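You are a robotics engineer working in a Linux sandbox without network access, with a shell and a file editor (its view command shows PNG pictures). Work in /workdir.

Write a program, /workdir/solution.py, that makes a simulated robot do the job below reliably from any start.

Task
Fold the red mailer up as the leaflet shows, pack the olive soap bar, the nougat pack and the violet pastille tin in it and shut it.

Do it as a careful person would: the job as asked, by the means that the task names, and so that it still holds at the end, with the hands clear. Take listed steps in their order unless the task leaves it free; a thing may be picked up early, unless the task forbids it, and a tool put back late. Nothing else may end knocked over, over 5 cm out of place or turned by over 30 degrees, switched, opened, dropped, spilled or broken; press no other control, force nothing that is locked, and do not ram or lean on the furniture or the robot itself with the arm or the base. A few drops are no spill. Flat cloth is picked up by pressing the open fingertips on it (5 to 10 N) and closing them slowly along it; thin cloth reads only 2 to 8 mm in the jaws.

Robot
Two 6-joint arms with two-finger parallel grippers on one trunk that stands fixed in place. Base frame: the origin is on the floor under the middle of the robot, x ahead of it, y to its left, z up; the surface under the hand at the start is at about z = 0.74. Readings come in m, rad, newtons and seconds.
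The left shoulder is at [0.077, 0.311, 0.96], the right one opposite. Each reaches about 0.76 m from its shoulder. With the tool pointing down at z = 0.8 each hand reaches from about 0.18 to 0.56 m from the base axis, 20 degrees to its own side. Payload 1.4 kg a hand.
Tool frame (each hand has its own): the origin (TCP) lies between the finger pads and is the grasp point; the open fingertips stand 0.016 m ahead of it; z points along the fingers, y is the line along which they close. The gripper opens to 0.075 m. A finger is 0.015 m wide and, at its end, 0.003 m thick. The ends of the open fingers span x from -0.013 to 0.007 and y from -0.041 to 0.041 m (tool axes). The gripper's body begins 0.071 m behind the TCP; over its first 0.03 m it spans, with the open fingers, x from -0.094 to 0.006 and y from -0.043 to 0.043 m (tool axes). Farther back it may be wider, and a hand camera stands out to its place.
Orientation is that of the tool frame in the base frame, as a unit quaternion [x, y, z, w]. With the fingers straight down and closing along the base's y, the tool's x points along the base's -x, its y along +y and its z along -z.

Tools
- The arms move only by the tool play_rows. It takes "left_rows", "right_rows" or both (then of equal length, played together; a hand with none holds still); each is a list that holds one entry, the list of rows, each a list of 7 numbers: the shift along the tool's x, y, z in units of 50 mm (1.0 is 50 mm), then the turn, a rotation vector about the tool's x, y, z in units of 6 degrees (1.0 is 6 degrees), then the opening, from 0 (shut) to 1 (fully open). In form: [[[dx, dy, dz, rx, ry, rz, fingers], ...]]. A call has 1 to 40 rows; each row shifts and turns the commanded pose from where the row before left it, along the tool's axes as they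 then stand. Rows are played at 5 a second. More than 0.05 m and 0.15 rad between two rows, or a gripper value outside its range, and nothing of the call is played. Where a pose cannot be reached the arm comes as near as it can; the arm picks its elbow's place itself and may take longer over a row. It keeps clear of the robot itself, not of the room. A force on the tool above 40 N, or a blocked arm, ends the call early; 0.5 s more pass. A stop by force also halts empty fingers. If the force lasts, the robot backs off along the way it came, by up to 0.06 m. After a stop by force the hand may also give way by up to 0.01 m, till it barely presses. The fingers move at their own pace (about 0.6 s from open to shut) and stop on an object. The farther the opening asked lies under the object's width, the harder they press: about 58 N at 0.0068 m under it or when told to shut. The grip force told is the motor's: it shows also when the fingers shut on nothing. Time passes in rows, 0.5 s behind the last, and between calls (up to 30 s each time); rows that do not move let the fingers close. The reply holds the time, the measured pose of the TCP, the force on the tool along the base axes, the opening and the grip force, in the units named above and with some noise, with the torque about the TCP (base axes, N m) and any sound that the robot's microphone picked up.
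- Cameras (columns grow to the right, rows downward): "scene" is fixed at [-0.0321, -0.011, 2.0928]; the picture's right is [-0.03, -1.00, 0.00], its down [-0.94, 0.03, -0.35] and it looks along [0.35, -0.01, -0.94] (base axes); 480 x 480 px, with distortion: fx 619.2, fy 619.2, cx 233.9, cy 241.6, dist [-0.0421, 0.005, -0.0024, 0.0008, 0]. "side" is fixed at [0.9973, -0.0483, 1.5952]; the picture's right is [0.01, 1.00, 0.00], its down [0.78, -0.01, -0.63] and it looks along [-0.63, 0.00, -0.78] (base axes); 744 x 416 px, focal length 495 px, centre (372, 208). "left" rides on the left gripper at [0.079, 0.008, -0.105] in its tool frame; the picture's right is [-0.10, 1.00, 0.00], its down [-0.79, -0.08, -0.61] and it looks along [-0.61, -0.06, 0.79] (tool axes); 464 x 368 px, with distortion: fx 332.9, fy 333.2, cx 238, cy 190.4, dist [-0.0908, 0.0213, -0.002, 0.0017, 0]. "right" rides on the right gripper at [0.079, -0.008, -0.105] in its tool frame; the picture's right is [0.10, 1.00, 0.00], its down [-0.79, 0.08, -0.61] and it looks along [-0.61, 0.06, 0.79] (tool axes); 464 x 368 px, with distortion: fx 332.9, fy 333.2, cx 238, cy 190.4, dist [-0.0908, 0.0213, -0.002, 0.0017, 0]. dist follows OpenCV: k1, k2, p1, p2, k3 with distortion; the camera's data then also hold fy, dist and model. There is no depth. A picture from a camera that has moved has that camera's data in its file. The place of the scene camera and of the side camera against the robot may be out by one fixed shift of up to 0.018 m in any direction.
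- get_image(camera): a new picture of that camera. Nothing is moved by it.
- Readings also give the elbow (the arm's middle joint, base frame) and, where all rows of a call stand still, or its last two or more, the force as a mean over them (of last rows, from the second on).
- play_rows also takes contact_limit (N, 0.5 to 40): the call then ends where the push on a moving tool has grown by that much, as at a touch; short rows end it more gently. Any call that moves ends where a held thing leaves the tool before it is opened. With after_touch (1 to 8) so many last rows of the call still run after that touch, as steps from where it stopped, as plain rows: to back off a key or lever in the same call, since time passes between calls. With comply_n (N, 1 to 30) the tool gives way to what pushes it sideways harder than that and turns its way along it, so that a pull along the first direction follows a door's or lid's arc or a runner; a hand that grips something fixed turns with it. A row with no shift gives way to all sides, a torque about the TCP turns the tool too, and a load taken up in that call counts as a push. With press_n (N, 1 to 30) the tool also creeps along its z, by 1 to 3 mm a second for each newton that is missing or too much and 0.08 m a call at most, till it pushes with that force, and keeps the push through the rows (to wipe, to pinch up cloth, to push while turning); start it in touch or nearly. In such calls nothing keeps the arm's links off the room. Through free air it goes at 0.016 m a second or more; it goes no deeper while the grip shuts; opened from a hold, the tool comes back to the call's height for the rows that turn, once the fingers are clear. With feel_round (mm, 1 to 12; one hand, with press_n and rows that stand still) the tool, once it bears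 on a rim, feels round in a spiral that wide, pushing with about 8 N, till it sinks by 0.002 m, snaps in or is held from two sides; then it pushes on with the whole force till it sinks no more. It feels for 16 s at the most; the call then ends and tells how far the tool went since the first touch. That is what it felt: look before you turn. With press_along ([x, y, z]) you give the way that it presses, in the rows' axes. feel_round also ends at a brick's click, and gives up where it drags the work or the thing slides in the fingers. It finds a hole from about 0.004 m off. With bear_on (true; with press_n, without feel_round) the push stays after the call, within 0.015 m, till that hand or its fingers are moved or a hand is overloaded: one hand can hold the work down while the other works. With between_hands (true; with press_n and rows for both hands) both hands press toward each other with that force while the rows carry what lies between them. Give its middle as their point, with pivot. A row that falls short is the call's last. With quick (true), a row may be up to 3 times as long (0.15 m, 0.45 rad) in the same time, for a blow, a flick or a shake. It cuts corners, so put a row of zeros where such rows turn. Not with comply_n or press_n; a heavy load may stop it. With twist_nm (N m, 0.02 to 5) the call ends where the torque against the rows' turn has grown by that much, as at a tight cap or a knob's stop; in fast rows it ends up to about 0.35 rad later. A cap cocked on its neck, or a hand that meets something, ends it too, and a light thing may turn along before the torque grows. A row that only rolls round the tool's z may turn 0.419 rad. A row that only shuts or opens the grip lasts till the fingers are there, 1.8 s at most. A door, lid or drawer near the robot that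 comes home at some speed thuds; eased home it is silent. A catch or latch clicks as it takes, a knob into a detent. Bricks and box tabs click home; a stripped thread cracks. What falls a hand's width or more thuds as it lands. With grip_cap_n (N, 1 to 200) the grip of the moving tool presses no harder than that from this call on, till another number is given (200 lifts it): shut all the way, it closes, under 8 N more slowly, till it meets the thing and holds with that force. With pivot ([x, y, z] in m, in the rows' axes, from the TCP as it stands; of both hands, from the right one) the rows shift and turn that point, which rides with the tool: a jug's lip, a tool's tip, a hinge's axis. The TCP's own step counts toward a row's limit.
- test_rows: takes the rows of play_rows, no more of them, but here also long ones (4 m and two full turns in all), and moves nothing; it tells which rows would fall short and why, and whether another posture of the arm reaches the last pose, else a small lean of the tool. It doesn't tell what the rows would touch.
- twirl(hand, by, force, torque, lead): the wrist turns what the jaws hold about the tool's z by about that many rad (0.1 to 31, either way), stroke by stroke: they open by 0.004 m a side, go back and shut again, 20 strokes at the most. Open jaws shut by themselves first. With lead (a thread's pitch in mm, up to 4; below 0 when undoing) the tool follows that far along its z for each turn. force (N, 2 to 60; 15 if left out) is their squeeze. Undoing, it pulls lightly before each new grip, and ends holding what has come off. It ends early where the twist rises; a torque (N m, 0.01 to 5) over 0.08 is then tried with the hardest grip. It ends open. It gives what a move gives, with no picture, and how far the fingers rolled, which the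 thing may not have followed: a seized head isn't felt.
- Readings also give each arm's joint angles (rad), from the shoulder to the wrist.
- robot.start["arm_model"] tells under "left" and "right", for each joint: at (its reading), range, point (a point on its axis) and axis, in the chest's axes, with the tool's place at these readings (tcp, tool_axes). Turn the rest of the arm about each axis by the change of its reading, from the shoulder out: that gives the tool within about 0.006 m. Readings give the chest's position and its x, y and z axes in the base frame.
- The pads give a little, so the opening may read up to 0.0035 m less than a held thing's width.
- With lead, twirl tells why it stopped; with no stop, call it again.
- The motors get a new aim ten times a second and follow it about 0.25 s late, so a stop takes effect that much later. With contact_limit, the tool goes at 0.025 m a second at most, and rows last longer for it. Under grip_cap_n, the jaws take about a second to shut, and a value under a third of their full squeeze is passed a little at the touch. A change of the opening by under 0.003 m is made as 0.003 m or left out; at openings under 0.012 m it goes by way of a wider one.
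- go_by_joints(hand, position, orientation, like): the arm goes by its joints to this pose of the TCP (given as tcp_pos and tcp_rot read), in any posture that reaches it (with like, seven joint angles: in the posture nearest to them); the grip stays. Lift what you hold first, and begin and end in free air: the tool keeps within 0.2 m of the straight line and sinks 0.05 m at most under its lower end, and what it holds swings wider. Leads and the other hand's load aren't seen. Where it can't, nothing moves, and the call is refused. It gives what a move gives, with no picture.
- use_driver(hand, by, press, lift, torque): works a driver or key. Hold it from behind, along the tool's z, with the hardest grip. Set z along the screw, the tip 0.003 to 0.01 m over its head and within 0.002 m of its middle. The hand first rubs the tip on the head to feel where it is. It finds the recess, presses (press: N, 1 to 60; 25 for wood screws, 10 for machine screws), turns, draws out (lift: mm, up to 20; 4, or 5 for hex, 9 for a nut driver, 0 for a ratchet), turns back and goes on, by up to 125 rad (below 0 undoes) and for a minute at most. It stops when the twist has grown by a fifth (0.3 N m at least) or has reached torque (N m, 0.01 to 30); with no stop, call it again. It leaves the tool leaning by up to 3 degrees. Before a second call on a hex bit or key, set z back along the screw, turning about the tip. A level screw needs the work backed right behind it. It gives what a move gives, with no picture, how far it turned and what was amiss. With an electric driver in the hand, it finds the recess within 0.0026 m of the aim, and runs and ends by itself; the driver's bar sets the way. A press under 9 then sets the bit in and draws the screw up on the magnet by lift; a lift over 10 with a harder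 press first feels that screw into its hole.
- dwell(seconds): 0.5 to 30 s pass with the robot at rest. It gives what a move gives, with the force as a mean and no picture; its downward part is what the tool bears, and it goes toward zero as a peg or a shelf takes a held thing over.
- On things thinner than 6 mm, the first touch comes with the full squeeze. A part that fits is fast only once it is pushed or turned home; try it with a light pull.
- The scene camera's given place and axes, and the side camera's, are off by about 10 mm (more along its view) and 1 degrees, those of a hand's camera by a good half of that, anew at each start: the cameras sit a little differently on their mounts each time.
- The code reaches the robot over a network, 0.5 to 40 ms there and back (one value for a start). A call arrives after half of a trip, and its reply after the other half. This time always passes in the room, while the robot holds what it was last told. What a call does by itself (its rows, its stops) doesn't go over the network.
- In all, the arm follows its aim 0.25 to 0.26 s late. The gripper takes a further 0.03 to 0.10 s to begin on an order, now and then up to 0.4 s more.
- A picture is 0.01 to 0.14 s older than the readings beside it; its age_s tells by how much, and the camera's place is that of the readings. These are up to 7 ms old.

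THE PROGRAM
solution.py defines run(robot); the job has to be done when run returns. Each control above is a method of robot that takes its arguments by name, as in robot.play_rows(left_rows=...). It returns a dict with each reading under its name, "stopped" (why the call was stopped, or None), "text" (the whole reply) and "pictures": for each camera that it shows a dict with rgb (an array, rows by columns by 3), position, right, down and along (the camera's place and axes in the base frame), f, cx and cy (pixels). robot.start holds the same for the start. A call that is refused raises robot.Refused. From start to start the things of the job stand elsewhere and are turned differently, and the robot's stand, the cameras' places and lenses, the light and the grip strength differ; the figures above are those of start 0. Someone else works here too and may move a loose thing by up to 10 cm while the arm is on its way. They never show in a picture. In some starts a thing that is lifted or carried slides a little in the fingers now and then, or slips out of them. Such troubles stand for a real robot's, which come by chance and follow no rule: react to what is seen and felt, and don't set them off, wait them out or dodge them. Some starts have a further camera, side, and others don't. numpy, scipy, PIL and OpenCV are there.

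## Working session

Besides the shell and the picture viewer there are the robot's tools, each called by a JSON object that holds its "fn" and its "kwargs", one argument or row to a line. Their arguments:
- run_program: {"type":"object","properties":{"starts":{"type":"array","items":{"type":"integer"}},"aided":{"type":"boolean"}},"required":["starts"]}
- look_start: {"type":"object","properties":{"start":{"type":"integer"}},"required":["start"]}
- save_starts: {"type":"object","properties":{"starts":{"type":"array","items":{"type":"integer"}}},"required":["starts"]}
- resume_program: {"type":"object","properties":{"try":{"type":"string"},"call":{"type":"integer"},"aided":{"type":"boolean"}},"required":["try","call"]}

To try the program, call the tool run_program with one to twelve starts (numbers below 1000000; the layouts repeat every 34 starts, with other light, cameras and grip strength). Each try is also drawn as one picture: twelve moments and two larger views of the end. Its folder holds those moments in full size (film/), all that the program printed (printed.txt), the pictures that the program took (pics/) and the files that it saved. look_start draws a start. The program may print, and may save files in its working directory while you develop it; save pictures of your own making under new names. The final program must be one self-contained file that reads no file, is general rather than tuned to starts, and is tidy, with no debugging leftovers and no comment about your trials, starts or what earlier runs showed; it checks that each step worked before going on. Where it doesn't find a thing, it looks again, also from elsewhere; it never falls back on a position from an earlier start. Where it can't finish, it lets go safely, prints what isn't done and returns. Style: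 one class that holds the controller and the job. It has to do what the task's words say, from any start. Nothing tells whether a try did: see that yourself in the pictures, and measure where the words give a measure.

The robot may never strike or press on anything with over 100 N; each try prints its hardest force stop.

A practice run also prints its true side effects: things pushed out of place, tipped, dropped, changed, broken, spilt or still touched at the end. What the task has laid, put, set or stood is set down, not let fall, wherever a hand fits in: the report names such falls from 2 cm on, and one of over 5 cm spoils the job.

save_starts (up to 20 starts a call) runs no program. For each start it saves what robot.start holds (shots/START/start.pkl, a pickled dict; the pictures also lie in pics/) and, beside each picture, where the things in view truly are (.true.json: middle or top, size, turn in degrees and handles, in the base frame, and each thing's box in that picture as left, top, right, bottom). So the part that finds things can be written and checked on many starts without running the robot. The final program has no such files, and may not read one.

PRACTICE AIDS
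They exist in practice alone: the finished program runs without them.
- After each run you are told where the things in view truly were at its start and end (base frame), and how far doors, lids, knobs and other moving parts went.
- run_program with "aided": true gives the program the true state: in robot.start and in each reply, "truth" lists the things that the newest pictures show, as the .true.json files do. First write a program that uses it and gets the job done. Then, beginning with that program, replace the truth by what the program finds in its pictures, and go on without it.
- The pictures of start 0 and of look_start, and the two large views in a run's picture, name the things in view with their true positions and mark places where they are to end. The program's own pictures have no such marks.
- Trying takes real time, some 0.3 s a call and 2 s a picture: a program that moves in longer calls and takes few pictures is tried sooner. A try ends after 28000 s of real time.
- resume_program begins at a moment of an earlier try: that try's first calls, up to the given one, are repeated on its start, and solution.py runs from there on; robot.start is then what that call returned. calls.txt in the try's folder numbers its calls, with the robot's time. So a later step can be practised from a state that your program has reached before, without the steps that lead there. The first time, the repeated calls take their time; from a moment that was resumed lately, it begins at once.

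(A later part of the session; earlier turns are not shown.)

{"fn": "run_program", "kwargs": {
  "starts": [14,15,4,13,3,9,33,20],
  "aided": true
}}

```text
start 14: the program ran to its end; ended at 1257 s after 637 calls; force stops 1, the hardest at 40 N; side effects: none; picture: runs/076_start14/film.png
truly, at the start (base frame, m): red mailer middle [0.531, -0.176, 0.741], turned 76.0 degrees; olive soap bar middle [0.439, 0.082, 0.748], turned 155.0 degrees; red mailer inside top [0.527, -0.175, 0.743], turned 76.0 degrees; nougat pack middle [0.414, -0.389, 0.748], turned 52.0 degrees; violet pastille tin middle [0.537, 0.171, 0.748], turned 47.0 degrees; red mailer left lid wing middle [0.341, -0.238, 0.741], turned to 0.0 degrees (shut 90.0, open 0.0); red mailer lid middle [0.366, -0.136, 0.741], turned to -0.0 degrees (shut 90.0, open 0.0); red mailer left back ear middle [0.423, -0.267, 0.741], turned to 0.0 degrees (shut 90.0, open 0.0); red mailer tuck flap middle [0.288, -0.117, 0.741], turned to -0.0 degrees (shut 90.0, open 0.0); red mailer back wall middle [0.448, -0.156, 0.741], turned to -0.0 degrees (shut 90.0, open 0.0); red mailer left outer wall middle [0.502, -0.298, 0.741], turned to -0.0 degrees (shut 90.0, open 0.0); red mailer right lid wing middle [0.391, -0.034, 0.741], turned to 0.0 degrees (shut 90.0, open 0.0); red mailer left wall top middle [0.493, -0.331, 0.741], turned to 0.0 degrees (shut 90.0, open 0.0); red mailer left inner wall middle [0.485, -0.365, 0.741], turned to 0.0 degrees (shut 90.0, open 0.0); red mailer right back ear middle [0.476, -0.046, 0.741], turned to 0.0 degrees (shut 90.0, open 0.0); small tower leg middle [0.349, -0.464, 0.766], turned -90.0 degrees
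truly, at the end (base frame, m): red mailer middle [0.407, -0.091, 0.741], turned -86.0 degrees; olive soap bar middle [0.411, -0.04, 0.751], turned 94.0 degrees; red mailer inside top [0.411, -0.091, 0.743], turned -86.0 degrees; nougat pack middle [0.438, -0.117, 0.751], turned -176.0 degrees; violet pastille tin middle [0.394, -0.122, 0.752], turned 65.0 degrees; red mailer tuck flap middle [0.457, -0.088, 0.937], turned to 0.1 degrees (shut 90.0, open 0.0); red mailer left lid wing middle [0.432, -0.005, 0.856], turned to 83.9 degrees (shut 90.0, open 0.0); red mailer lid middle [0.46, -0.088, 0.857], turned to 2.7 degrees (shut 90.0, open 0.0); red mailer left wall top middle [0.402, -0.001, 0.805], turned to 90.1 degrees (shut 90.0, open 0.0); red mailer right lid wing middle [0.442, -0.171, 0.856], turned to 89.5 degrees (shut 90.0, open 0.0); red mailer left inner wall middle [0.402, -0.005, 0.774], turned to 89.2 degrees (shut 90.0, open 0.0); red mailer left outer wall middle [0.402, 0.002, 0.773], turned to 89.6 degrees (shut 90.0, open 0.0); red mailer back wall middle [0.462, -0.088, 0.773], turned to 89.3 degrees (shut 90.0, open 0.0); red mailer front wall middle [0.353, -0.094, 0.773], turned to 89.6 degrees (shut 90.0, open 0.0); red mailer right wall top middle [0.413, -0.181, 0.805], turned to 87.8 degrees (shut 90.0, open 0.0); small tower leg middle [0.349, -0.464, 0.766], turned -90.0 degrees
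truly, parts that move: red mailer left lid wing turns from 90 (shut) to 0 (open) degrees: 0 at the start, 0 to 153 on the way, 83.9 at the end; red mailer lid turns from 90 (shut) to 0 (open) degrees: -0 at the start, -1.9 to 15.9 on the way, 2.7 at the end; red mailer left back ear turns from 90 (shut) to 0 (open) degrees: 0 at the start, -24.9 to 130.5 on the way, 89.5 at the end; red mailer tuck flap turns from 90 (shut) to 0 (open) degrees: -0 at the start, -0 to 0.1 on the way, 0.1 at the end; red mailer back wall turns from 90 (shut) to 0 (open) degrees: -0 at the start, -0 to 146.7 on the way, 89.3 at the end; red mailer left outer wall turns from 90 (shut) to 0 (open) degrees: -0 at the start, -0 to 90.4 on the way, 89.6 at the end; red mailer right lid wing turns from 90 (shut) to 0 (open) degrees: 0 at the start, -1.7 to 150 on the way, 89.5 at the end; red mailer left wall top turns from 90 (shut) to 0 (open) degrees: 0 at the start, -0.1 to 98.4 on the way, 90.1 at the end
While moving the pastille tin aside: stopped in row 3 (left hand): the held thing left the tool; the commanded pose is now the measured one
While turning the blank: stopped in row 8 (right hand): the force on the tool passed its limit at 40 N (the readings are from after the stop); the commanded pose is now the measured one
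While folding the tuck flap: the left hand does not get to its place
While folding the tuck flap: the left hand does not get to its place

start 15: the program ran to its end; ended at 862 s after 413 calls; force stops 1, the hardest at 40 N; side effects: gift tin was dropped, not set down; picture: runs/076_start15/film.png
truly, at the start (base frame, m): red mailer middle [0.355, -0.054, 0.741], turned -61.0 degrees; olive soap bar middle [0.279, 0.228, 0.748], turned 19.0 degrees; red mailer inside top [0.358, -0.052, 0.743], turned -61.0 degrees; nougat pack middle [0.569, -0.164, 0.748], turned -170.0 degrees; violet pastille tin middle [0.601, 0.228, 0.748], turned 90.0 degrees; red mailer front wall middle [0.28, -0.095, 0.741], turned to 0.0 degrees (shut 90.0, open 0.0); red mailer right front ear middle [0.336, -0.194, 0.741], turned to -0.0 degrees (shut 90.0, open 0.0); red mailer right outer wall middle [0.415, -0.164, 0.741], turned to -0.0 degrees (shut 90.0, open 0.0); red mailer back wall middle [0.43, -0.013, 0.741], turned to -0.0 degrees (shut 90.0, open 0.0); red mailer left front ear middle [0.227, 0.005, 0.741], turned to -0.0 degrees (shut 90.0, open 0.0); red mailer right wall top middle [0.432, -0.194, 0.741], turned to 0.0 degrees (shut 90.0, open 0.0); red mailer left outer wall middle [0.295, 0.055, 0.741], turned to -0.0 degrees (shut 90.0, open 0.0); red mailer right back ear middle [0.483, -0.113, 0.741], turned to 0.0 degrees (shut 90.0, open 0.0); red mailer left inner wall middle [0.262, 0.116, 0.741], turned to 0.0 degrees (shut 90.0, open 0.0); red mailer left wall top middle [0.278, 0.086, 0.741], turned to 0.0 degrees (shut 90.0, open 0.0); red mailer right inner wall middle [0.448, -0.224, 0.741], turned to 0.0 degrees (shut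 90.0, open 0.0)
truly, at the end (base frame, m): red mailer middle [0.37, -0.008, 0.741], turned -94.0 degrees; olive soap bar middle [0.38, 0.038, 0.751], turned 84.0 degrees; red mailer inside top [0.374, -0.009, 0.743], turned -94.0 degrees; nougat pack middle [0.397, -0.044, 0.751], turned 176.0 degrees; violet pastille tin middle [0.523, -0.132, 0.765], turned -85.0 degrees; red mailer right lid wing middle [0.414, -0.117, 0.857], turned to 1.3 degrees (shut 90.0, open 0.0); red mailer tuck flap middle [0.418, -0.012, 0.937], turned to 1.1 degrees (shut 90.0, open 0.0); red mailer right wall top middle [0.364, -0.098, 0.804], turned to 92.8 degrees (shut 90.0, open 0.0); red mailer lid middle [0.422, -0.012, 0.857], turned to 1.4 degrees (shut 90.0, open 0.0); red mailer right outer wall middle [0.364, -0.102, 0.773], turned to 89.6 degrees (shut 90.0, open 0.0); red mailer right inner wall middle [0.364, -0.095, 0.773], turned to 86.6 degrees (shut 90.0, open 0.0); red mailer back wall middle [0.424, -0.012, 0.773], turned to 90.6 degrees (shut 90.0, open 0.0); red mailer front wall middle [0.317, -0.005, 0.773], turned to 90.1 degrees (shut 90.0, open 0.0); red mailer left lid wing middle [0.429, 0.093, 0.857], turned to 0.1 degrees (shut 90.0, open 0.0); red mailer left wall top middle [0.377, 0.082, 0.805], turned to 85.2 degrees (shut 90.0, open 0.0); red mailer left inner wall middle [0.376, 0.078, 0.774], turned to 94.1 degrees (shut 90.0, open 0.0)
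truly, parts that move: red mailer front wall turns from 90 (shut) to 0 (open) degrees: 0 at the start, -2 to 146.4 on the way, 90.1 at the end; red mailer right front ear turns from 90 (shut) to 0 (open) degrees: -0 at the start, -23.1 to 153.8 on the way, 89.5 at the end; red mailer right outer wall turns from 90 (shut) to 0 (open) degrees: -0 at the start, -0 to 90.6 on the way, 89.6 at the end; red mailer back wall turns from 90 (shut) to 0 (open) degrees: -0 at the start, -0 to 145 on the way, 90.6 at the end; red mailer left front ear turns from 90 (shut) to 0 (open) degrees: -0 at the start, -23.1 to 150.4 on the way, 89.5 at the end; red mailer right wall top turns from 90 (shut) to 0 (open) degrees: 0 at the start, 0 to 94 on the way, 92.8 at the end; red mailer left outer wall turns from 90 (shut) to 0 (open) degrees: -0 at the start, -0 to 90.4 on the way, 89.6 at the end; red mailer right back ear turns from 90 (shut) to 0 (open) degrees: 0 at the start, -20.1 to 139 on the way, 89.5 at the end
While locking the left wall: stopped in row 3 (left hand): the force on the tool passed its limit at 40 N (the readings are from after the stop); the commanded pose is now the measured one
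While packing the pastille tin: stopped in row 13 (left hand): the held thing left the tool; the commanded pose is now the measured one
While packing the pastille tin: the pastille tin is nowhere to be seen
While packing the pastille tin: the pastille tin is nowhere to be seen

start 4: the program ran to its end; ended at 1152 s after 554 calls; force stops 0; side effects: gift mailer lid is still touched; gift mailer flap is still touched; picture: runs/076_start4/film.png
truly, at the start (base frame, m): red mailer middle [0.475, 0.09, 0.741], turned -124.0 degrees; olive soap bar middle [0.657, 0.277, 0.748], turned -162.0 degrees; red mailer inside top [0.478, 0.088, 0.743], turned -124.0 degrees; nougat pack middle [0.532, -0.177, 0.748], turned -119.0 degrees; violet pastille tin middle [0.443, 0.3, 0.748], turned 115.0 degrees; red mailer right inner wall middle [0.367, -0.071, 0.741], turned to 0.0 degrees (shut 90.0, open 0.0); red mailer right wall top middle [0.386, -0.043, 0.741], turned to 0.0 degrees (shut 90.0, open 0.0); red mailer right front ear middle [0.342, 0.043, 0.741], turned to -0.0 degrees (shut 90.0, open 0.0); red mailer right outer wall middle [0.405, -0.014, 0.741], turned to -0.0 degrees (shut 90.0, open 0.0); red mailer front wall middle [0.404, 0.138, 0.741], turned to 0.0 degrees (shut 90.0, open 0.0); red mailer left front ear middle [0.468, 0.232, 0.741], turned to -0.0 degrees (shut 90.0, open 0.0); red mailer right back ear middle [0.482, -0.051, 0.741], turned to 0.0 degrees (shut 90.0, open 0.0); red mailer left outer wall middle [0.544, 0.194, 0.741], turned to -0.0 degrees (shut 90.0, open 0.0); small tower leg middle [0.349, -0.314, 0.766], turned -90.0 degrees; red mailer left wall top middle [0.564, 0.223, 0.741], turned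 to 0.0 degrees (shut 90.0, open 0.0); red mailer left inner wall middle [0.583, 0.252, 0.741], turned to 0.0 degrees (shut 90.0, open 0.0)
truly, at the end (base frame, m): red mailer middle [0.18, 0.394, 0.862], turned -3.0 degrees; olive soap bar middle [0.159, 0.412, 0.887], turned -2.0 degrees; nougat pack middle [0.212, 0.429, 0.839], turned 95.0 degrees; violet pastille tin middle [0.234, 0.386, 0.833], turned -136.0 degrees; red mailer tuck flap middle [0.273, 0.441, 0.974], turned to 112.7 degrees (shut 90.0, open 0.0); red mailer lid middle [0.246, 0.464, 0.94], turned to 8.5 degrees (shut 90.0, open 0.0); red mailer left lid wing middle [0.182, 0.444, 0.995], turned to 84.2 degrees (shut 90.0, open 0.0); red mailer right lid wing middle [0.312, 0.438, 0.889], turned to 84.6 degrees (shut 90.0, open 0.0); red mailer left wall top middle [0.149, 0.41, 0.966], turned to 93.7 degrees (shut 90.0, open 0.0); red mailer back wall middle [0.194, 0.453, 0.876], turned to 89.6 degrees (shut 90.0, open 0.0); red mailer left inner wall middle [0.132, 0.403, 0.94], turned to 85.6 degrees (shut 90.0, open 0.0); red mailer front wall middle [0.205, 0.348, 0.895], turned to 90.6 degrees (shut 90.0, open 0.0); red mailer left outer wall middle [0.127, 0.404, 0.944], turned to 89.6 degrees (shut 90.0, open 0.0); red mailer right wall top middle [0.289, 0.404, 0.852], turned to 88.9 degrees (shut 90.0, open 0.0); red mailer right inner wall middle [0.267, 0.397, 0.831], turned to 91.5 degrees (shut 90.0, open 0.0); red mailer right outer wall middle [0.272, 0.397, 0.827], turned to 89.6 degrees (shut 90.0, open 0.0)
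truly, parts that move: red mailer right inner wall turns from 90 (shut) to 0 (open) degrees: 0 at the start, 0 to 113.9 on the way, 91.5 at the end; red mailer right wall top turns from 90 (shut) to 0 (open) degrees: 0 at the start, 0 to 97.9 on the way, 88.9 at the end; red mailer right front ear turns from 90 (shut) to 0 (open) degrees: -0 at the start, -23.8 to 149.7 on the way, 89.5 at the end; red mailer right outer wall turns from 90 (shut) to 0 (open) degrees: -0 at the start, -0 to 90.5 on the way, 89.6 at the end; red mailer front wall turns from 90 (shut) to 0 (open) degrees: 0 at the start, -3.5 to 146.6 on the way, 90.6 at the end; red mailer left front ear turns from 90 (shut) to 0 (open) degrees: -0 at the start, -23.8 to 155.6 on the way, 89.5 at the end; red mailer right back ear turns from 90 (shut) to 0 (open) degrees: 0 at the start, -18.9 to 150.6 on the way, 89.5 at the end; red mailer left outer wall turns from 90 (shut) to 0 (open) degrees: -0 at the start, -0 to 90.4 on the way, 89.6 at the end
While shutting the lid: stopped in row 1 (left hand): the arm was blocked (hand on something outside); the commanded pose is now the measured one

start 13: the program ran to its end; ended at 872 s after 455 calls; force stops 0; side effects: none; picture: runs/076_start13/film.png
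truly, at the start (base frame, m): red mailer middle [0.485, 0.033, 0.741], turned 65.0 degrees; olive soap bar middle [0.378, 0.28, 0.748], turned 36.0 degrees; red mailer inside top [0.481, 0.034, 0.743], turned 65.0 degrees; nougat pack middle [0.473, -0.257, 0.748], turned 125.0 degrees; violet pastille tin middle [0.275, 0.278, 0.748], turned -39.0 degrees; red mailer right lid wing middle [0.375, 0.199, 0.741], turned to 0.0 degrees (shut 90.0, open 0.0); red mailer left back ear middle [0.361, -0.036, 0.741], turned to 0.0 degrees (shut 90.0, open 0.0); red mailer right back ear middle [0.456, 0.171, 0.741], turned to 0.0 degrees (shut 90.0, open 0.0); red mailer left inner wall middle [0.404, -0.144, 0.741], turned to 0.0 degrees (shut 90.0, open 0.0); red mailer left wall top middle [0.419, -0.113, 0.741], turned to 0.0 degrees (shut 90.0, open 0.0); red mailer left lid wing middle [0.287, 0.008, 0.741], turned to 0.0 degrees (shut 90.0, open 0.0); red mailer left outer wall middle [0.433, -0.081, 0.741], turned to -0.0 degrees (shut 90.0, open 0.0); red mailer lid middle [0.331, 0.103, 0.741], turned to -0.0 degrees (shut 90.0, open 0.0); red mailer tuck flap middle [0.258, 0.137, 0.741], turned to -0.0 degrees (shut 90.0, open 0.0); red mailer back wall middle [0.407, 0.068, 0.741], turned to -0.0 degrees (shut 90.0, open 0.0); red mailer right outer wall middle [0.537, 0.146, 0.741], turned to -0.0 degrees (shut 90.0, open 0.0)
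truly, at the end (base frame, m): red mailer middle [0.394, 0.018, 0.741], turned -94.0 degrees; olive soap bar middle [0.402, 0.064, 0.751], turned 81.0 degrees; red mailer inside top [0.398, 0.018, 0.743], turned -94.0 degrees; nougat pack middle [0.463, -0.275, 0.748], turned 92.0 degrees; violet pastille tin middle [0.27, 0.304, 0.749], turned -44.0 degrees; small tower leg middle [0.305, -0.433, 0.766], turned 90.0 degrees; small tower leg middle [0.299, -0.496, 0.766], turned 0.0 degrees; small tower leg middle [0.299, -0.364, 0.766], turned -90.0 degrees; red mailer left lid wing middle [0.456, 0.119, 0.857], turned to 0.0 degrees (shut 90.0, open 0.0); red mailer left wall top middle [0.401, 0.108, 0.804], turned to 92.5 degrees (shut 90.0, open 0.0); red mailer left outer wall middle [0.401, 0.111, 0.773], turned to 89.6 degrees (shut 90.0, open 0.0); tower arch middle [0.368, -0.47, 0.762], turned -90.0 degrees; red mailer left inner wall middle [0.4, 0.104, 0.773], turned to 86.9 degrees (shut 90.0, open 0.0); red mailer left back ear middle [0.431, 0.106, 0.772], turned to 89.5 degrees (shut 90.0, open 0.0); small tower leg middle [0.299, -0.553, 0.766], turned -90.0 degrees; tower arch middle [0.368, -0.385, 0.762], turned -90.0 degrees
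truly, parts that move: red mailer right lid wing turns from 90 (shut) to 0 (open) degrees: 0 at the start, 0 to 3.9 on the way, 1.4 at the end; red mailer left back ear turns from 90 (shut) to 0 (open) degrees: 0 at the start, -21.9 to 149.4 on the way, 89.5 at the end; red mailer right back ear turns from 90 (shut) to 0 (open) degrees: 0 at the start, -21.9 to 147.6 on the way, 89.5 at the end; red mailer left inner wall turns from 90 (shut) to 0 (open) degrees: 0 at the start, 0 to 117.6 on the way, 86.9 at the end; red mailer left wall top turns from 90 (shut) to 0 (open) degrees: 0 at the start, -0.2 to 98.2 on the way, 92.5 at the end; red mailer left lid wing turns from 90 (shut) to 0 (open) degrees: 0 at the start, 0 to 0.2 on the way, 0 at the end; red mailer left outer wall turns from 90 (shut) to 0 (open) degrees: -0 at the start, -0 to 90.4 on the way, 89.6 at the end; red mailer lid turns from 90 (shut) to 0 (open) degrees: -0 at the start, -0.5 to 11.2 on the way, 0.6 at the end
While packing the nougat pack: the nougat pack is no longer where it was
While packing the nougat pack: the nougat pack is no longer where it was
While packing the nougat pack: the nougat pack is no longer where it was
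While packing the nougat pack: the nougat pack is no longer where it was

start 3: the program ran to its end; ended at 1305 s after 625 calls; force stops 0; side effects: none; picture: runs/076_start3/film.png
truly, at the start (base frame, m): red mailer middle [0.46, -0.189, 0.741], turned 24.0 degrees; olive soap bar middle [0.378, 0.127, 0.748], turned 115.0 degrees; red mailer inside top [0.458, -0.185, 0.743], turned 24.0 degrees; nougat pack middle [0.558, -0.375, 0.748], turned -121.0 degrees; violet pastille tin middle [0.677, 0.062, 0.748], turned -92.0 degrees; red mailer left wall top middle [0.314, -0.255, 0.741], turned to -0.0 degrees (shut 90.0, open 0.0); red mailer left inner wall middle [0.283, -0.269, 0.741], turned to -0.0 degrees (shut 90.0, open 0.0); red mailer left outer wall middle [0.346, -0.24, 0.741], turned to -0.0 degrees (shut 90.0, open 0.0); red mailer left back ear middle [0.321, -0.159, 0.741], turned to 0.0 degrees (shut 90.0, open 0.0); red mailer left front ear middle [0.391, -0.312, 0.741], turned to -0.0 degrees (shut 90.0, open 0.0); red mailer left lid wing middle [0.294, -0.078, 0.741], turned to 0.0 degrees (shut 90.0, open 0.0); red mailer back wall middle [0.424, -0.111, 0.741], turned to -0.0 degrees (shut 90.0, open 0.0); small tower leg middle [0.349, -0.464, 0.766], turned -90.0 degrees; red mailer front wall middle [0.495, -0.267, 0.741], turned to 0.0 degrees (shut 90.0, open 0.0); tower arch middle [0.418, -0.485, 0.762], turned -90.0 degrees; red mailer lid middle [0.39, -0.035, 0.741], turned to -0.0 degrees (shut 90.0, open 0.0)
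truly, at the end (base frame, m): small tower leg middle [0.349, -0.464, 0.766], turned -90.0 degrees; small tower leg middle [0.355, -0.533, 0.766], turned 90.0 degrees; tower arch middle [0.418, -0.485, 0.762], turned -90.0 degrees; small tower leg middle [0.349, -0.596, 0.766], turned 0.0 degrees; tower arch middle [0.418, -0.57, 0.762], turned -90.0 degrees; tower arch middle [0.47, -0.485, 0.762], turned -90.0 degrees; small tower leg middle [0.349, -0.653, 0.766], turned -90.0 degrees; tower arch middle [0.47, -0.57, 0.762], turned -90.0 degrees; red mailer right wall top middle [0.419, -0.187, 0.804], turned to 93.1 degrees (shut 90.0, open 0.0); red mailer right outer wall middle [0.419, -0.19, 0.773], turned to 89.6 degrees (shut 90.0, open 0.0); large tower leg middle [0.547, -0.481, 0.773], turned 180.0 degrees; red mailer right lid wing middle [0.418, -0.178, 0.781], turned to 91.1 degrees (shut 90.0, open 0.0); red mailer right inner wall middle [0.418, -0.183, 0.773], turned to 86.3 degrees (shut 90.0, open 0.0); large tower leg middle [0.537, -0.567, 0.773], turned -90.0 degrees; narrow tower shaft middle [0.39, -0.71, 0.761], turned -90.0 degrees; red mailer tuck flap middle [0.359, -0.102, 0.775], turned to 90.3 degrees (shut 90.0, open 0.0)
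truly, parts that move: red mailer left wall top turns from 90 (shut) to 0 (open) degrees: -0 at the start, -0.1 to 98.1 on the way, 89.5 at the end; red mailer left inner wall turns from 90 (shut) to 0 (open) degrees: -0 at the start, -0 to 120.1 on the way, 89.8 at the end; red mailer left outer wall turns from 90 (shut) to 0 (open) degrees: -0 at the start, -0 to 90.4 on the way, 89.6 at the end; red mailer left back ear turns from 90 (shut) to 0 (open) degrees: 0 at the start, -18.1 to 151.3 on the way, 89.5 at the end; red mailer left front ear turns from 90 (shut) to 0 (open) degrees: -0 at the start, -15.2 to 148.4 on the way, 89.5 at the end; red mailer left lid wing turns from 90 (shut) to 0 (open) degrees: 0 at the start, 0 to 153 on the way, 89 at the end; red mailer back wall turns from 90 (shut) to 0 (open) degrees: -0 at the start, -0 to 144.2 on the way, 91.2 at the end; red mailer front wall turns from 90 (shut) to 0 (open) degrees: 0 at the start, -4.1 to 143.6 on the way, 89.2 at the end
While moving the soap bar aside: the soap bar is no longer where it was
The mailer is folded, packed and shut.

start 9: the program ran to its end; ended at 1311 s after 617 calls; force stops 0; side effects: none; picture: runs/076_start9/film.png
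truly, at the start (base frame, m): red mailer middle [0.51, 0.11, 0.741], turned 156.0 degrees; olive soap bar middle [0.642, 0.305, 0.748], turned 20.0 degrees; red mailer inside top [0.508, 0.106, 0.743], turned 156.0 degrees; nougat pack middle [0.548, -0.198, 0.748], turned -34.0 degrees; violet pastille tin middle [0.4, 0.336, 0.748], turned -42.0 degrees; red mailer right lid wing middle [0.345, -0.003, 0.741], turned to 0.0 degrees (shut 90.0, open 0.0); red mailer right front ear middle [0.44, 0.233, 0.741], turned to -0.0 degrees (shut 90.0, open 0.0); red mailer right inner wall middle [0.332, 0.189, 0.741], turned to -0.0 degrees (shut 90.0, open 0.0); red mailer right wall top middle [0.364, 0.175, 0.741], turned to -0.0 degrees (shut 90.0, open 0.0); red mailer right outer wall middle [0.395, 0.161, 0.741], turned to -0.0 degrees (shut 90.0, open 0.0); red mailer right back ear middle [0.372, 0.079, 0.741], turned to 0.0 degrees (shut 90.0, open 0.0); red mailer tuck flap middle [0.408, -0.118, 0.741], turned to -0.0 degrees (shut 90.0, open 0.0); red mailer lid middle [0.441, -0.045, 0.741], turned to -0.0 degrees (shut 90.0, open 0.0); red mailer front wall middle [0.544, 0.188, 0.741], turned to 0.0 degrees (shut 90.0, open 0.0); red mailer back wall middle [0.475, 0.031, 0.741], turned to -0.0 degrees (shut 90.0, open 0.0); red mailer left lid wing middle [0.537, -0.088, 0.741], turned to 0.0 degrees (shut 90.0, open 0.0)
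truly, at the end (base frame, m): small tower leg middle [0.399, -0.446, 0.766], turned 0.0 degrees; small tower leg middle [0.399, -0.503, 0.766], turned -90.0 degrees; small tower leg middle [0.405, -0.383, 0.766], turned 90.0 degrees; small tower leg middle [0.399, -0.314, 0.766], turned -90.0 degrees; tower arch middle [0.468, -0.42, 0.762], turned -90.0 degrees; narrow tower shaft middle [0.44, -0.56, 0.761], turned -90.0 degrees; tower arch middle [0.468, -0.335, 0.762], turned -90.0 degrees; tower arch middle [0.52, -0.42, 0.762], turned -90.0 degrees; tower arch middle [0.52, -0.335, 0.762], turned -90.0 degrees; large tower leg middle [0.587, -0.417, 0.773], turned -90.0 degrees; red mailer left wall top middle [0.444, 0.119, 0.804], turned to 93.5 degrees (shut 90.0, open 0.0); large tower leg middle [0.597, -0.331, 0.773], turned 180.0 degrees; red mailer left outer wall middle [0.443, 0.122, 0.773], turned to 89.6 degrees (shut 90.0, open 0.0); red mailer left inner wall middle [0.444, 0.115, 0.773], turned to 85.8 degrees (shut 90.0, open 0.0); tower base middle [0.6, -0.555, 0.747], turned -90.0 degrees; red mailer left lid wing middle [0.446, 0.111, 0.779], turned to 89.0 degrees (shut 90.0, open 0.0)
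truly, parts that move: red mailer right lid wing turns from 90 (shut) to 0 (open) degrees: 0 at the start, 0 to 151.1 on the way, 90.2 at the end; red mailer right front ear turns from 90 (shut) to 0 (open) degrees: -0 at the start, -18.1 to 151.6 on the way, 89.5 at the end; red mailer right inner wall turns from 90 (shut) to 0 (open) degrees: -0 at the start, -0.1 to 113.5 on the way, 86.6 at the end; red mailer right wall top turns from 90 (shut) to 0 (open) degrees: -0 at the start, -0.1 to 98.2 on the way, 92.7 at the end; red mailer right outer wall turns from 90 (shut) to 0 (open) degrees: -0 at the start, -2.1 to 90.4 on the way, 89.6 at the end; red mailer right back ear turns from 90 (shut) to 0 (open) degrees: 0 at the start, -23.4 to 141.3 on the way, 89.5 at the end; red mailer tuck flap turns from 90 (shut) to 0 (open) degrees: -0 at the start, -1.5 to 124.4 on the way, 88.1 at the end; red mailer lid turns from 90 (shut) to 0 (open) degrees: -0 at the start, -3.9 to 91.5 on the way, 91.5 at the end
While moving the pastille tin aside: the pastille tin is no longer where it was
The mailer is folded, packed and shut.

start 33: the program ran to its end; ended at 834 s after 441 calls; force stops 0; side effects: none; picture: runs/076_start33/film.png
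truly, at the start (base frame, m): red mailer middle [0.492, -0.077, 0.741], turned 10.0 degrees; olive soap bar middle [0.309, 0.22, 0.748], turned 145.0 degrees; red mailer inside top [0.491, -0.073, 0.743], turned 10.0 degrees; nougat pack middle [0.442, -0.261, 0.748], turned 69.0 degrees; violet pastille tin middle [0.457, 0.266, 0.748], turned -7.0 degrees; red mailer left front ear middle [0.395, -0.179, 0.741], turned to -0.0 degrees (shut 90.0, open 0.0); red mailer left wall top middle [0.335, -0.105, 0.741], turned to 0.0 degrees (shut 90.0, open 0.0); red mailer left outer wall middle [0.369, -0.099, 0.741], turned to -0.0 degrees (shut 90.0, open 0.0); red mailer left inner wall middle [0.301, -0.111, 0.741], turned to 0.0 degrees (shut 90.0, open 0.0); red mailer front wall middle [0.507, -0.161, 0.741], turned to 0.0 degrees (shut 90.0, open 0.0); red mailer left back ear middle [0.365, -0.014, 0.741], turned to 0.0 degrees (shut 90.0, open 0.0); small tower leg middle [0.299, -0.364, 0.766], turned -90.0 degrees; tower arch middle [0.368, -0.385, 0.762], turned -90.0 degrees; tower arch middle [0.42, -0.385, 0.762], turned -90.0 degrees; red mailer back wall middle [0.477, 0.008, 0.741], turned to -0.0 degrees (shut 90.0, open 0.0); large tower leg middle [0.497, -0.381, 0.773], turned 180.0 degrees
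truly, at the end (base frame, m): red mailer middle [0.41, 0.008, 0.741], turned -90.0 degrees; olive soap bar middle [0.413, 0.056, 0.751], turned 91.0 degrees; red mailer inside top [0.414, 0.008, 0.743], turned -90.0 degrees; nougat pack middle [0.438, -0.265, 0.748], turned 74.0 degrees; violet pastille tin middle [0.47, 0.309, 0.749], turned -12.0 degrees; small tower leg middle [0.305, -0.433, 0.766], turned 90.0 degrees; small tower leg middle [0.299, -0.496, 0.766], turned 0.0 degrees; small tower leg middle [0.299, -0.364, 0.766], turned -90.0 degrees; tower arch middle [0.368, -0.47, 0.762], turned -90.0 degrees; tower arch middle [0.368, -0.385, 0.762], turned -90.0 degrees; small tower leg middle [0.299, -0.553, 0.766], turned -90.0 degrees; tower arch middle [0.42, -0.47, 0.762], turned -90.0 degrees; tower arch middle [0.42, -0.385, 0.762], turned -90.0 degrees; narrow tower shaft middle [0.34, -0.61, 0.761], turned -90.0 degrees; large tower leg middle [0.487, -0.467, 0.773], turned -90.0 degrees; large tower leg middle [0.497, -0.381, 0.773], turned 180.0 degrees
truly, parts that move: red mailer left front ear turns from 90 (shut) to 0 (open) degrees: -0 at the start, -21.3 to 154.5 on the way, 89.5 at the end; red mailer left wall top turns from 90 (shut) to 0 (open) degrees: 0 at the start, -0.2 to 98.1 on the way, 93.5 at the end; red mailer left outer wall turns from 90 (shut) to 0 (open) degrees: -0 at the start, -0 to 90.4 on the way, 89.6 at the end; red mailer left inner wall turns from 90 (shut) to 0 (open) degrees: 0 at the start, 0 to 112.8 on the way, 85.9 at the end; red mailer front wall turns from 90 (shut) to 0 (open) degrees: 0 at the start, -2.3 to 145.7 on the way, 90.2 at the end; red mailer left back ear turns from 90 (shut) to 0 (open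) degrees: 0 at the start, -21.7 to 143 on the way, 89.5 at the end; red mailer back wall turns from 90 (shut) to 0 (open) degrees: -0 at the start, -0 to 145.6 on the way, 89.4 at the end; red mailer lid turns from 90 (shut) to 0 (open) degrees: -0 at the start, -0.3 to 7.8 on the way, 0.8 at the end
While turning the blank: the right hand does not get to its place
While moving the soap bar aside: the soap bar is no longer where it was
While packing the nougat pack: the nougat pack is out of reach
While packing the nougat pack: the nougat pack is out of reach

start 20: the program ran to its end; ended at 1201 s after 563 calls; force stops 0; side effects: none; picture: runs/076_start20/film.png
truly, at the start (base frame, m): red mailer middle [0.387, 0.035, 0.741], turned -103.0 degrees; olive soap bar middle [0.549, 0.228, 0.748], turned 92.0 degrees; red mailer inside top [0.391, 0.034, 0.743], turned -103.0 degrees; nougat pack middle [0.51, -0.254, 0.748], turned 101.0 degrees; violet pastille tin middle [0.285, 0.286, 0.748], turned -122.0 degrees; red mailer left front ear middle [0.332, 0.165, 0.741], turned to -0.0 degrees (shut 90.0, open 0.0); red mailer left wall top middle [0.424, 0.191, 0.741], turned to 0.0 degrees (shut 90.0, open 0.0); red mailer left outer wall middle [0.416, 0.157, 0.741], turned to -0.0 degrees (shut 90.0, open 0.0); red mailer left inner wall middle [0.432, 0.224, 0.741], turned to 0.0 degrees (shut 90.0, open 0.0); red mailer right front ear middle [0.279, -0.056, 0.741], turned to -0.0 degrees (shut 90.0, open 0.0); red mailer front wall middle [0.304, 0.055, 0.741], turned to 0.0 degrees (shut 90.0, open 0.0); red mailer right outer wall middle [0.358, -0.087, 0.741], turned to -0.0 degrees (shut 90.0, open 0.0); red mailer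 right wall top middle [0.35, -0.121, 0.741], turned to 0.0 degrees (shut 90.0, open 0.0); red mailer right inner wall middle [0.342, -0.154, 0.741], turned to 0.0 degrees (shut 90.0, open 0.0); red mailer left back ear middle [0.495, 0.126, 0.741], turned to 0.0 degrees (shut 90.0, open 0.0); red mailer right back ear middle [0.443, -0.095, 0.741], turned to 0.0 degrees (shut 90.0, open 0.0)
truly, at the end (base frame, m): small tower leg middle [0.305, -0.433, 0.766], turned 90.0 degrees; small tower leg middle [0.299, -0.496, 0.766], turned 0.0 degrees; small tower leg middle [0.299, -0.364, 0.766], turned -90.0 degrees; tower arch middle [0.368, -0.47, 0.762], turned -90.0 degrees; tower arch middle [0.368, -0.385, 0.762], turned -90.0 degrees; small tower leg middle [0.299, -0.553, 0.766], turned -90.0 degrees; tower arch middle [0.42, -0.47, 0.762], turned -90.0 degrees; tower arch middle [0.42, -0.385, 0.762], turned -90.0 degrees; narrow tower shaft middle [0.34, -0.61, 0.761], turned -90.0 degrees; large tower leg middle [0.487, -0.467, 0.773], turned -90.0 degrees; large tower leg middle [0.497, -0.381, 0.773], turned 180.0 degrees; tower base middle [0.5, -0.605, 0.747], turned -90.0 degrees; large tower leg middle [0.57, -0.467, 0.773], turned -90.0 degrees; large tower leg middle [0.57, -0.391, 0.773], turned 0.0 degrees; red mailer left wall top middle [0.392, 0.105, 0.805], turned to 82.5 degrees (shut 90.0, open 0.0); red mailer left outer wall middle [0.391, 0.108, 0.773], turned to 89.6 degrees (shut 90.0, open 0.0)
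truly, parts that move: red mailer left front ear turns from 90 (shut) to 0 (open) degrees: -0 at the start, -21.8 to 151.4 on the way, 89.5 at the end; red mailer left wall top turns from 90 (shut) to 0 (open) degrees: 0 at the start, -0.2 to 98.1 on the way, 82.5 at the end; red mailer left outer wall turns from 90 (shut) to 0 (open) degrees: -0 at the start, -0 to 90.4 on the way, 89.6 at the end; red mailer left inner wall turns from 90 (shut) to 0 (open) degrees: 0 at the start, 0 to 115.8 on the way, 96.8 at the end; red mailer right front ear turns from 90 (shut) to 0 (open) degrees: -0 at the start, -21.8 to 152.9 on the way, 89.5 at the end; red mailer front wall turns from 90 (shut) to 0 (open) degrees: 0 at the start, -1.4 to 145.9 on the way, 89.4 at the end; red mailer right outer wall turns from 90 (shut) to 0 (open) degrees: -0 at the start, -0 to 90.6 on the way, 89.6 at the end; red mailer right wall top turns from 90 (shut) to 0 (open) degrees: 0 at the start, 0 to 97.9 on the way, 93.8 at the end
The mailer is folded, packed and shut.
```

```bash
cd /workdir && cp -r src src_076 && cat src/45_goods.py
```

```text
    # ------------------------------------------------------------------ handling the goods

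    def room_at(self, hand, tip, axes, space, opening=0.9):
        """How easily (rad) a hand takes a pose, its fingers clear of all that isn't low."""
        fingers = self.finger_points(opening)[::7] @ axes.T + tip
        clear = space(fingers[fingers[:, 2] > TABLE + 0.022]).min() > 0.007 and fingers[:, 2].min() > TABLE
        return self.ease(hand, tip, axes, space) if clear else -1.0

    def gaze(self, hand, point, distances, yaws, slope=0):
        """Has a hand's camera look at a point, slope degrees off straight down or near that; None if it can't."""
        space, choices = self.surroundings(), []
        for distance, yaw, pitch in itertools.product(distances, yaws, slope + np.arange(-25, 21, 10)):
            axes = self.lean(yaw, pitch)
            ray = axes @ [-0.42, 0, 0.91]
            tip = point - distance * ray - axes @ self.mount[hand][0]
            room = min(self.room_at(hand, tip, axes, space), 10 * (space(tip) - 0.02), 0.2)
            wish = np.cos(np.radians(pitch + 25 - slope)) - distance / 2 - abs(yaw - yaws[0]) / 3000
            choices.append((room + wish - 9 * (room < 0.05), tip, axes))
        score, tip, axes = max(choices, key=lambda choice: choice[0])
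        if score < 0:
            return None
        self.travel(hand, (tip, axes, 1.0))
        return self.look(hand)

    def find(self, name, views=None):
        """Finds one of the goods with the fixed cameras, else with the hands' cameras from place after place."""
        self.goods.pop(name, None)
        pose = self.spot(name, views or [self.look(camera) for camera in self.fixed])
        for (hand, s), (x, y) in itertools.product(SIDE.items(), [(0.2, 0.1), (0.38, 0.1), (0.25, 0.3)]):
            if pose is None:
                point = np.array([self.near + x, (self.left if s > 0 else self.right) - s * y, TABLE])
                self.park(OTHER[hand])
                view = self.gaze(hand, point, [0.33], s * np.array([-90, -60, -30, 0, 30]))
                pose = view and self.spot(name, [view])
        if pose is None:
            raise Hindered(f'the {name} is nowhere to be seen')
        self.goods[name] = pose

    def grasp_pose(self, place, yaw, pitch):
        """The pose of the jaws round a thing that lies on the table."""
        axes = self.lean(yaw, pitch)
        return np.array([*place[:2], TABLE + 0.004 + 0.01 * np.sin(np.radians(pitch))]) + 0.003 * axes[:, 0] * [1, 1, 0], axes

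    def best_grasp(self, name, pose, pitches, hands, space):
        """The hand, yaw and pitch by which one of the goods at a pose is taken most easily; None if it can't be."""
        width, length, _ = GOODS[name]
        others = np.vstack([self.outline(other, at) for other, at in self.goods.items() if other != name] + [FREE])
        yaws = [(yaw, 0) for yaw in range(-180, 180, 15)] if width == length else [
            (pose[2] + way + skew, abs(skew)) for way in (0, 180) for skew in (0, -12, 12)]
        best = (0.04, None)
        for hand, pitch, (yaw, skew) in itertools.product(hands, pitches, yaws):
            tip, axes = self.grasp_pose(pose, yaw, pitch)
            fingers = tip + np.outer([-1, 1], axes[:, 1]) * (width / 2 + 0.015)
            room = min(self.room_at(hand, tip, axes, space), 0.35,
                       20 * (np.linalg.norm(fingers[:, None] - others, axis=-1).min() - 0.008))
            if room > best[0]:
                room = min(room, self.room_at(hand, tip - 0.06 * axes[:, 2], axes, space))
                score = room * (1 - skew / 20) - 0.0002 * abs(wrap(yaw + 20 * SIDE[hand])) - 0.001 * abs(pitch - pitches[0])
                best = max(best, (score, (hand, yaw, pitch)), key=lambda choice: choice[0])
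        return best[1]

    def elbow_room(self, name, points):
        """How far points keep from the ends of the bare strip and, with room for a finger, from mailer and other goods."""
        things = [self.outline(other, at) for other, at in self.goods.items() if other != name]
        things = [np.linspace(outline, outline.mean(axis=0), 3).reshape(-1, 3) for outline in things]
        gaps = [KDTree(np.vstack(part)[:, :2]).query(points[..., :2])[0] - more
                for part, more in ((things + [FREE], 0.02), (self.card_points(), 0.006))]
        return np.vstack([gaps, self.room_on_table(points)]).min(axis=0)

    def free_place(self, name, grasps, space, now, later):
        """One of the grasps, and a pose in which it can lay one of the goods out of the way of the steps that come now.

        Better still if the pose is out of the way of the later steps too, and if it can be packed from there."""
        places = np.array(list(itertools.product(np.arange(self.near, 0.7, 0.01), np.arange(self.right, self.left, 0.01))))
        places = places[self.elbow_room(name, places) > GOODS[name][0] / 2 + 0.006]
        poses = np.array([(*place, heading) for place in places for heading in range(-80, 81, 20)])
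        outlines = np.array([self.outline(name, (0, 0, heading))[::3] for heading in range(-80, 81, 20)])
        outlines = (outlines + np.c_[places, np.zeros(len(places))][:, None, None]).reshape(-1, 8, 3)
        gap = self.elbow_room(name, outlines).min(axis=1) - 0.004
        if now:
            gap = np.minimum(gap, self.clear_of_work(outlines, now).min(axis=1) - 0.008)
        poses, outlines, gap = poses[gap > 0], outlines[gap > 0], gap[gap > 0]
        cost = -6 * np.minimum(gap, 0.025)
        if later and len(poses):
            cost += 0.3 * (self.clear_of_work(outlines, later).min(axis=1) < 0.012)
        best = (np.inf, None)
        for hand, yaw, pitch in grasps:
            costs = (cost + np.linalg.norm(poses[:, :2] - [0.45, 0.25 * SIDE[hand]], axis=1)
                     + np.linalg.norm(poses[:, :2] - self.goods[name][:2], axis=1) / 2
                     + 0.0005 * np.abs(poses[:, 2] + 20 * SIDE[hand]))
            for index in np.argsort(costs)[:1500]:
                pose = poses[index]
                if costs[index] < best[0] and self.room_at(hand, *self.grasp_pose(pose, pose[2], pitch), space) > 0.15:
                    handy = self.room_at(hand, *self.grasp_pose(pose, pose[2], PACKING[name].pitch), space) > 0.15
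                    best = min(best, (costs[index] + 0.15 * (not handy), ((hand, yaw, pitch), pose)), key=lambda choice: choice[0])
        if best[1] is None:
            raise Hindered(f'there is no free place for the {name}')
        return best[1]

    def pull_nearer(self, name):
        """Draws one of the goods that can't be taken where it lies toward the robot, by one end, so that it trails."""
        pose, space = self.goods[name], self.surroundings(name)
        hand = 'left' if pose[1] > self.box[1] else 'right'
        outward = np.degrees(np.arctan2(pose[1] - 0.3 * SIDE[hand], pose[0] - 0.06))
        choices = []
        for off, way, roll in itertools.product(range(-60, 61, 15), (-1, 1), (30, 42, 54)):
            pull, lengthwise = -0.1 * turn('z', outward + off)[:, 0], turn('z', pose[2])[:, 0]
            tip = [*pose[:2], TABLE + THICK] + lengthwise * np.sign(lengthwise @ pull) * (GOODS[name][1] / 2 - 0.016)
            axes = self.lean(outward + 90 * way, 0, -roll * way)
            gap = self.elbow_room(name, np.linspace(tip + pull / 3, tip + pull, 4)).min()
            room = min(self.room_at(hand, at, axes, space, 0.0) for at in (tip, tip + 0.03 * UP, tip + pull))
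            choices.append((min(room, 0.3) + 8 * min(gap, 0.03) - abs(off) / 1000 - roll / 2000 - (room < 0), tip, axes, pull))
        score, tip, axes, pull = max(choices, key=lambda choice: choice[0])
        if score < 0:
            raise Hindered(f'the {name} is out of reach')
        self.travel(hand, (tip + 0.015 * UP, axes, 0.0), -0.015 * UP)
        self.settle(hand, 0.003)
        self.move(hand, (tip,), (None, None, None, -3.5 * UP), (tip + pull, None, None, 15 * pull - 3.5 * UP), step=0.008)
        self.shift(hand, 0.04 * UP)
        self.park(hand)
        self.find(name)

    def pick(self, name, hand, yaw, pitch):
        """Takes one of the goods after a last look from close by; gives the middle of its underside in tool axes."""
        width, length, _ = GOODS[name]
        was = self.goods[name]
        tip, axes = self.grasp_pose(was, yaw, pitch)
        self.travel(hand, (tip + axes @ [0.012, 0, -0.06], axes, 1.0))
        pose = self.spot(name, [self.look(hand)], was)
        turned = 0 if pose is None or width == length else wrap(pose[2] - was[2], 180)
        if pose is None or np.linalg.norm(pose[:2] - was[:2]) > 0.025 or abs(turned) > 20:
            raise Hindered(f'the {name} is no longer where it was')
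        self.goods[name] = pose
        tip, axes = self.grasp_pose(pose, yaw + turned, pitch)
        self.move(hand, (tip - 0.03 * axes[:, 2], axes, min(1.0, (width + 0.026) / JAW)))
        self.settle(hand)
        self.move(hand, (tip,), step=0.01)
        self.grip(hand, 0.0, grip_cap_n=PACKING[name].grip)
        if abs(self.width(hand) - width) > 0.007:
            raise Hindered(f'the {name} is not in the jaws')
        tip, axes = self.pose(hand)
        underside = (self.outline(name, self.goods.pop(name), 0.0) - tip) @ axes
        self.load = (hand, underside)
        self.shift(hand, (0.085 if pose[1] < self.right + 0.09 else 0.04) * UP)
        return underside.mean(axis=0) * [1, 0, 1]

    def set_down(self, name, hand, tip, axes, down, slide=FREE):
        """Carries one of the goods to a pose, coming in along down, sets it down there, slides it on and lets go."""
        width = GOODS[name][0]
        self.travel(hand, (tip - down, axes, 0.0), -0.01 * UP)
        self.settle(hand, 0.002)
        if self.width(hand) < width - 0.008:
            raise Hindered(f'the {name} has slipped out')
        self.move(hand, (tip - 0.009 * down / -down[2],), step=0.012)
        self.load = None
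        with contextlib.suppress(Hindered):
            self.settle(hand, 0.002)
        self.move(hand, (tip + 0.003 * UP,), (tip + slide,), (tip + slide - 0.002 * UP,), step=0.004)
        self.move(hand, (tip + slide, None, (width + 0.007) / JAW), (None,))
        self.move(hand, (tip + 0.015 * UP,), (tip - 1.2 * down,), step=0.012, grip_cap_n=200)

    def move_aside(self, name, now=(), later=()):
        """Lays one of the goods where it is out of the way of these steps and easy to take."""
        self.find(name)
        space = self.surroundings(name)
        grasps = [self.best_grasp(name, self.goods[name], [pitch], SIDE, space) for pitch in (15, 30, 42, 0)]
        if not any(grasps):
            return self.pull_nearer(name)
        (hand, yaw, pitch), pose = self.free_place(name, filter(None, grasps), space, now, later)
        held, axes = self.pick(name, hand, yaw, pitch), self.lean(pose[2], pitch)
        self.set_down(name, hand, [*pose[:2], TABLE] - axes @ held, axes, -(0.085 if pose[1] < self.right + 0.09 else 0.04) * UP)
        self.goods[name] = pose
        self.park(hand)
        self.find(name)

    def look_inside(self, name, hand):
        """Looks for one of the goods in the box; gives its place (a, b) there and its heading, or None."""
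        view = self.gaze(hand, self.at(0, PACKING[name].b / 2, 0.02), [0.25, 0.3, 0.36],
                         self.box[2] - SIDE[hand] * np.array([0, 30, 60, 90]))
        self.park(hand)
        views = [self.look(camera) for camera in self.fixed]
        self.fit_mailer(views, ())
        pose = self.spot(name, views + [view] * bool(view), self.box, inside=True)
        if pose is not None:
            pose = turn('z', -self.box[2]) @ (pose - self.box)
            return pose if (np.abs(pose[:2]) < [0.045, 0.075]).all() else None

    def put_in(self, name, hand, yaw, pitch):
        """Takes one of the goods and sets it down in its place in the box."""
        a, b, slide, heading, _, tilt, _ = PACKING[name]
        self.carried.add(name)
        held = self.pick(name, hand, yaw, pitch)
        self.track()
        level = turn('z', self.box[2])
        tilted = level @ (turn('y', -tilt) if heading else turn('x', tilt * np.sign(b)))
        axes = tilted @ self.lean(-SIDE[hand] * heading, pitch)
        underside = self.at(a, b, CARD + GOODS[name][0] / 2 * np.sin(np.radians(tilt)))
        self.set_down(name, hand, underside - axes @ held, axes, -0.085 * (UP + tilted[:, 2] * [0.6, 0.6, 0]),
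                      slide * level[:, 0])

    def push_home(self, name, pose):
        """Slides one of the goods that lies amiss in the box toward its place, under the fingertips."""
        a, b, slide = PACKING[name][:3]
        hand = 'left' if pose[1] > 0 else 'right'
        spot = np.clip(pose[:2], [-0.03, -0.055], [0.015, 0.055])
        to = np.clip(spot + 1.2 * ([a + slide, b] - pose[:2]), [-0.03, -0.055], [0.02, 0.055])
        tip, end = self.at(*spot, CARD + THICK), self.at(*to, CARD + THICK)
        self.travel(hand, (tip + 0.02 * UP, self.aim(0, 20), 0.0), -0.05 * UP)
        self.settle(hand, 0.003)
        self.move(hand, (tip,), (None, None, None, -3.5 * UP), (end, None, None, 25 * (end - tip) - 3.5 * UP), step=0.006)
        self.shift(hand, 0.09 * UP)
        return self.look_inside(name, hand)

    def pack(self, name):
        """Packs one of the goods, and sees that it lies clear of where the tuck flap and the wings will come."""
        self.slide(self.stations['packing'])
        pose = self.look_inside(name, 'left') if name in self.carried else None
        if pose is None:
            self.find(name)
            grasp = self.best_grasp(name, self.goods[name], [PACKING[name].pitch], SIDE, self.surroundings(name))
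            if grasp is None:
                return self.move_aside(name)
            self.put_in(name, *grasp)
            pose = self.look_inside(name, grasp[0])
        for pushes in range(3):
            if pose is None:
                raise Hindered(f'the {name} is not in the box')
            a, b, _ = self.outline(name, pose).T
            astray = np.linalg.norm(pose[:2] - PACKING[name][:2]) > 0.025 and not pushes
            if pushes == 2 or not astray and a.min() > -0.044 and np.abs(b[a < 0.015]).max(initial=0) < 0.081:
                break
            pose = self.push_home(name, pose)
        self.packed[name] = pose
```

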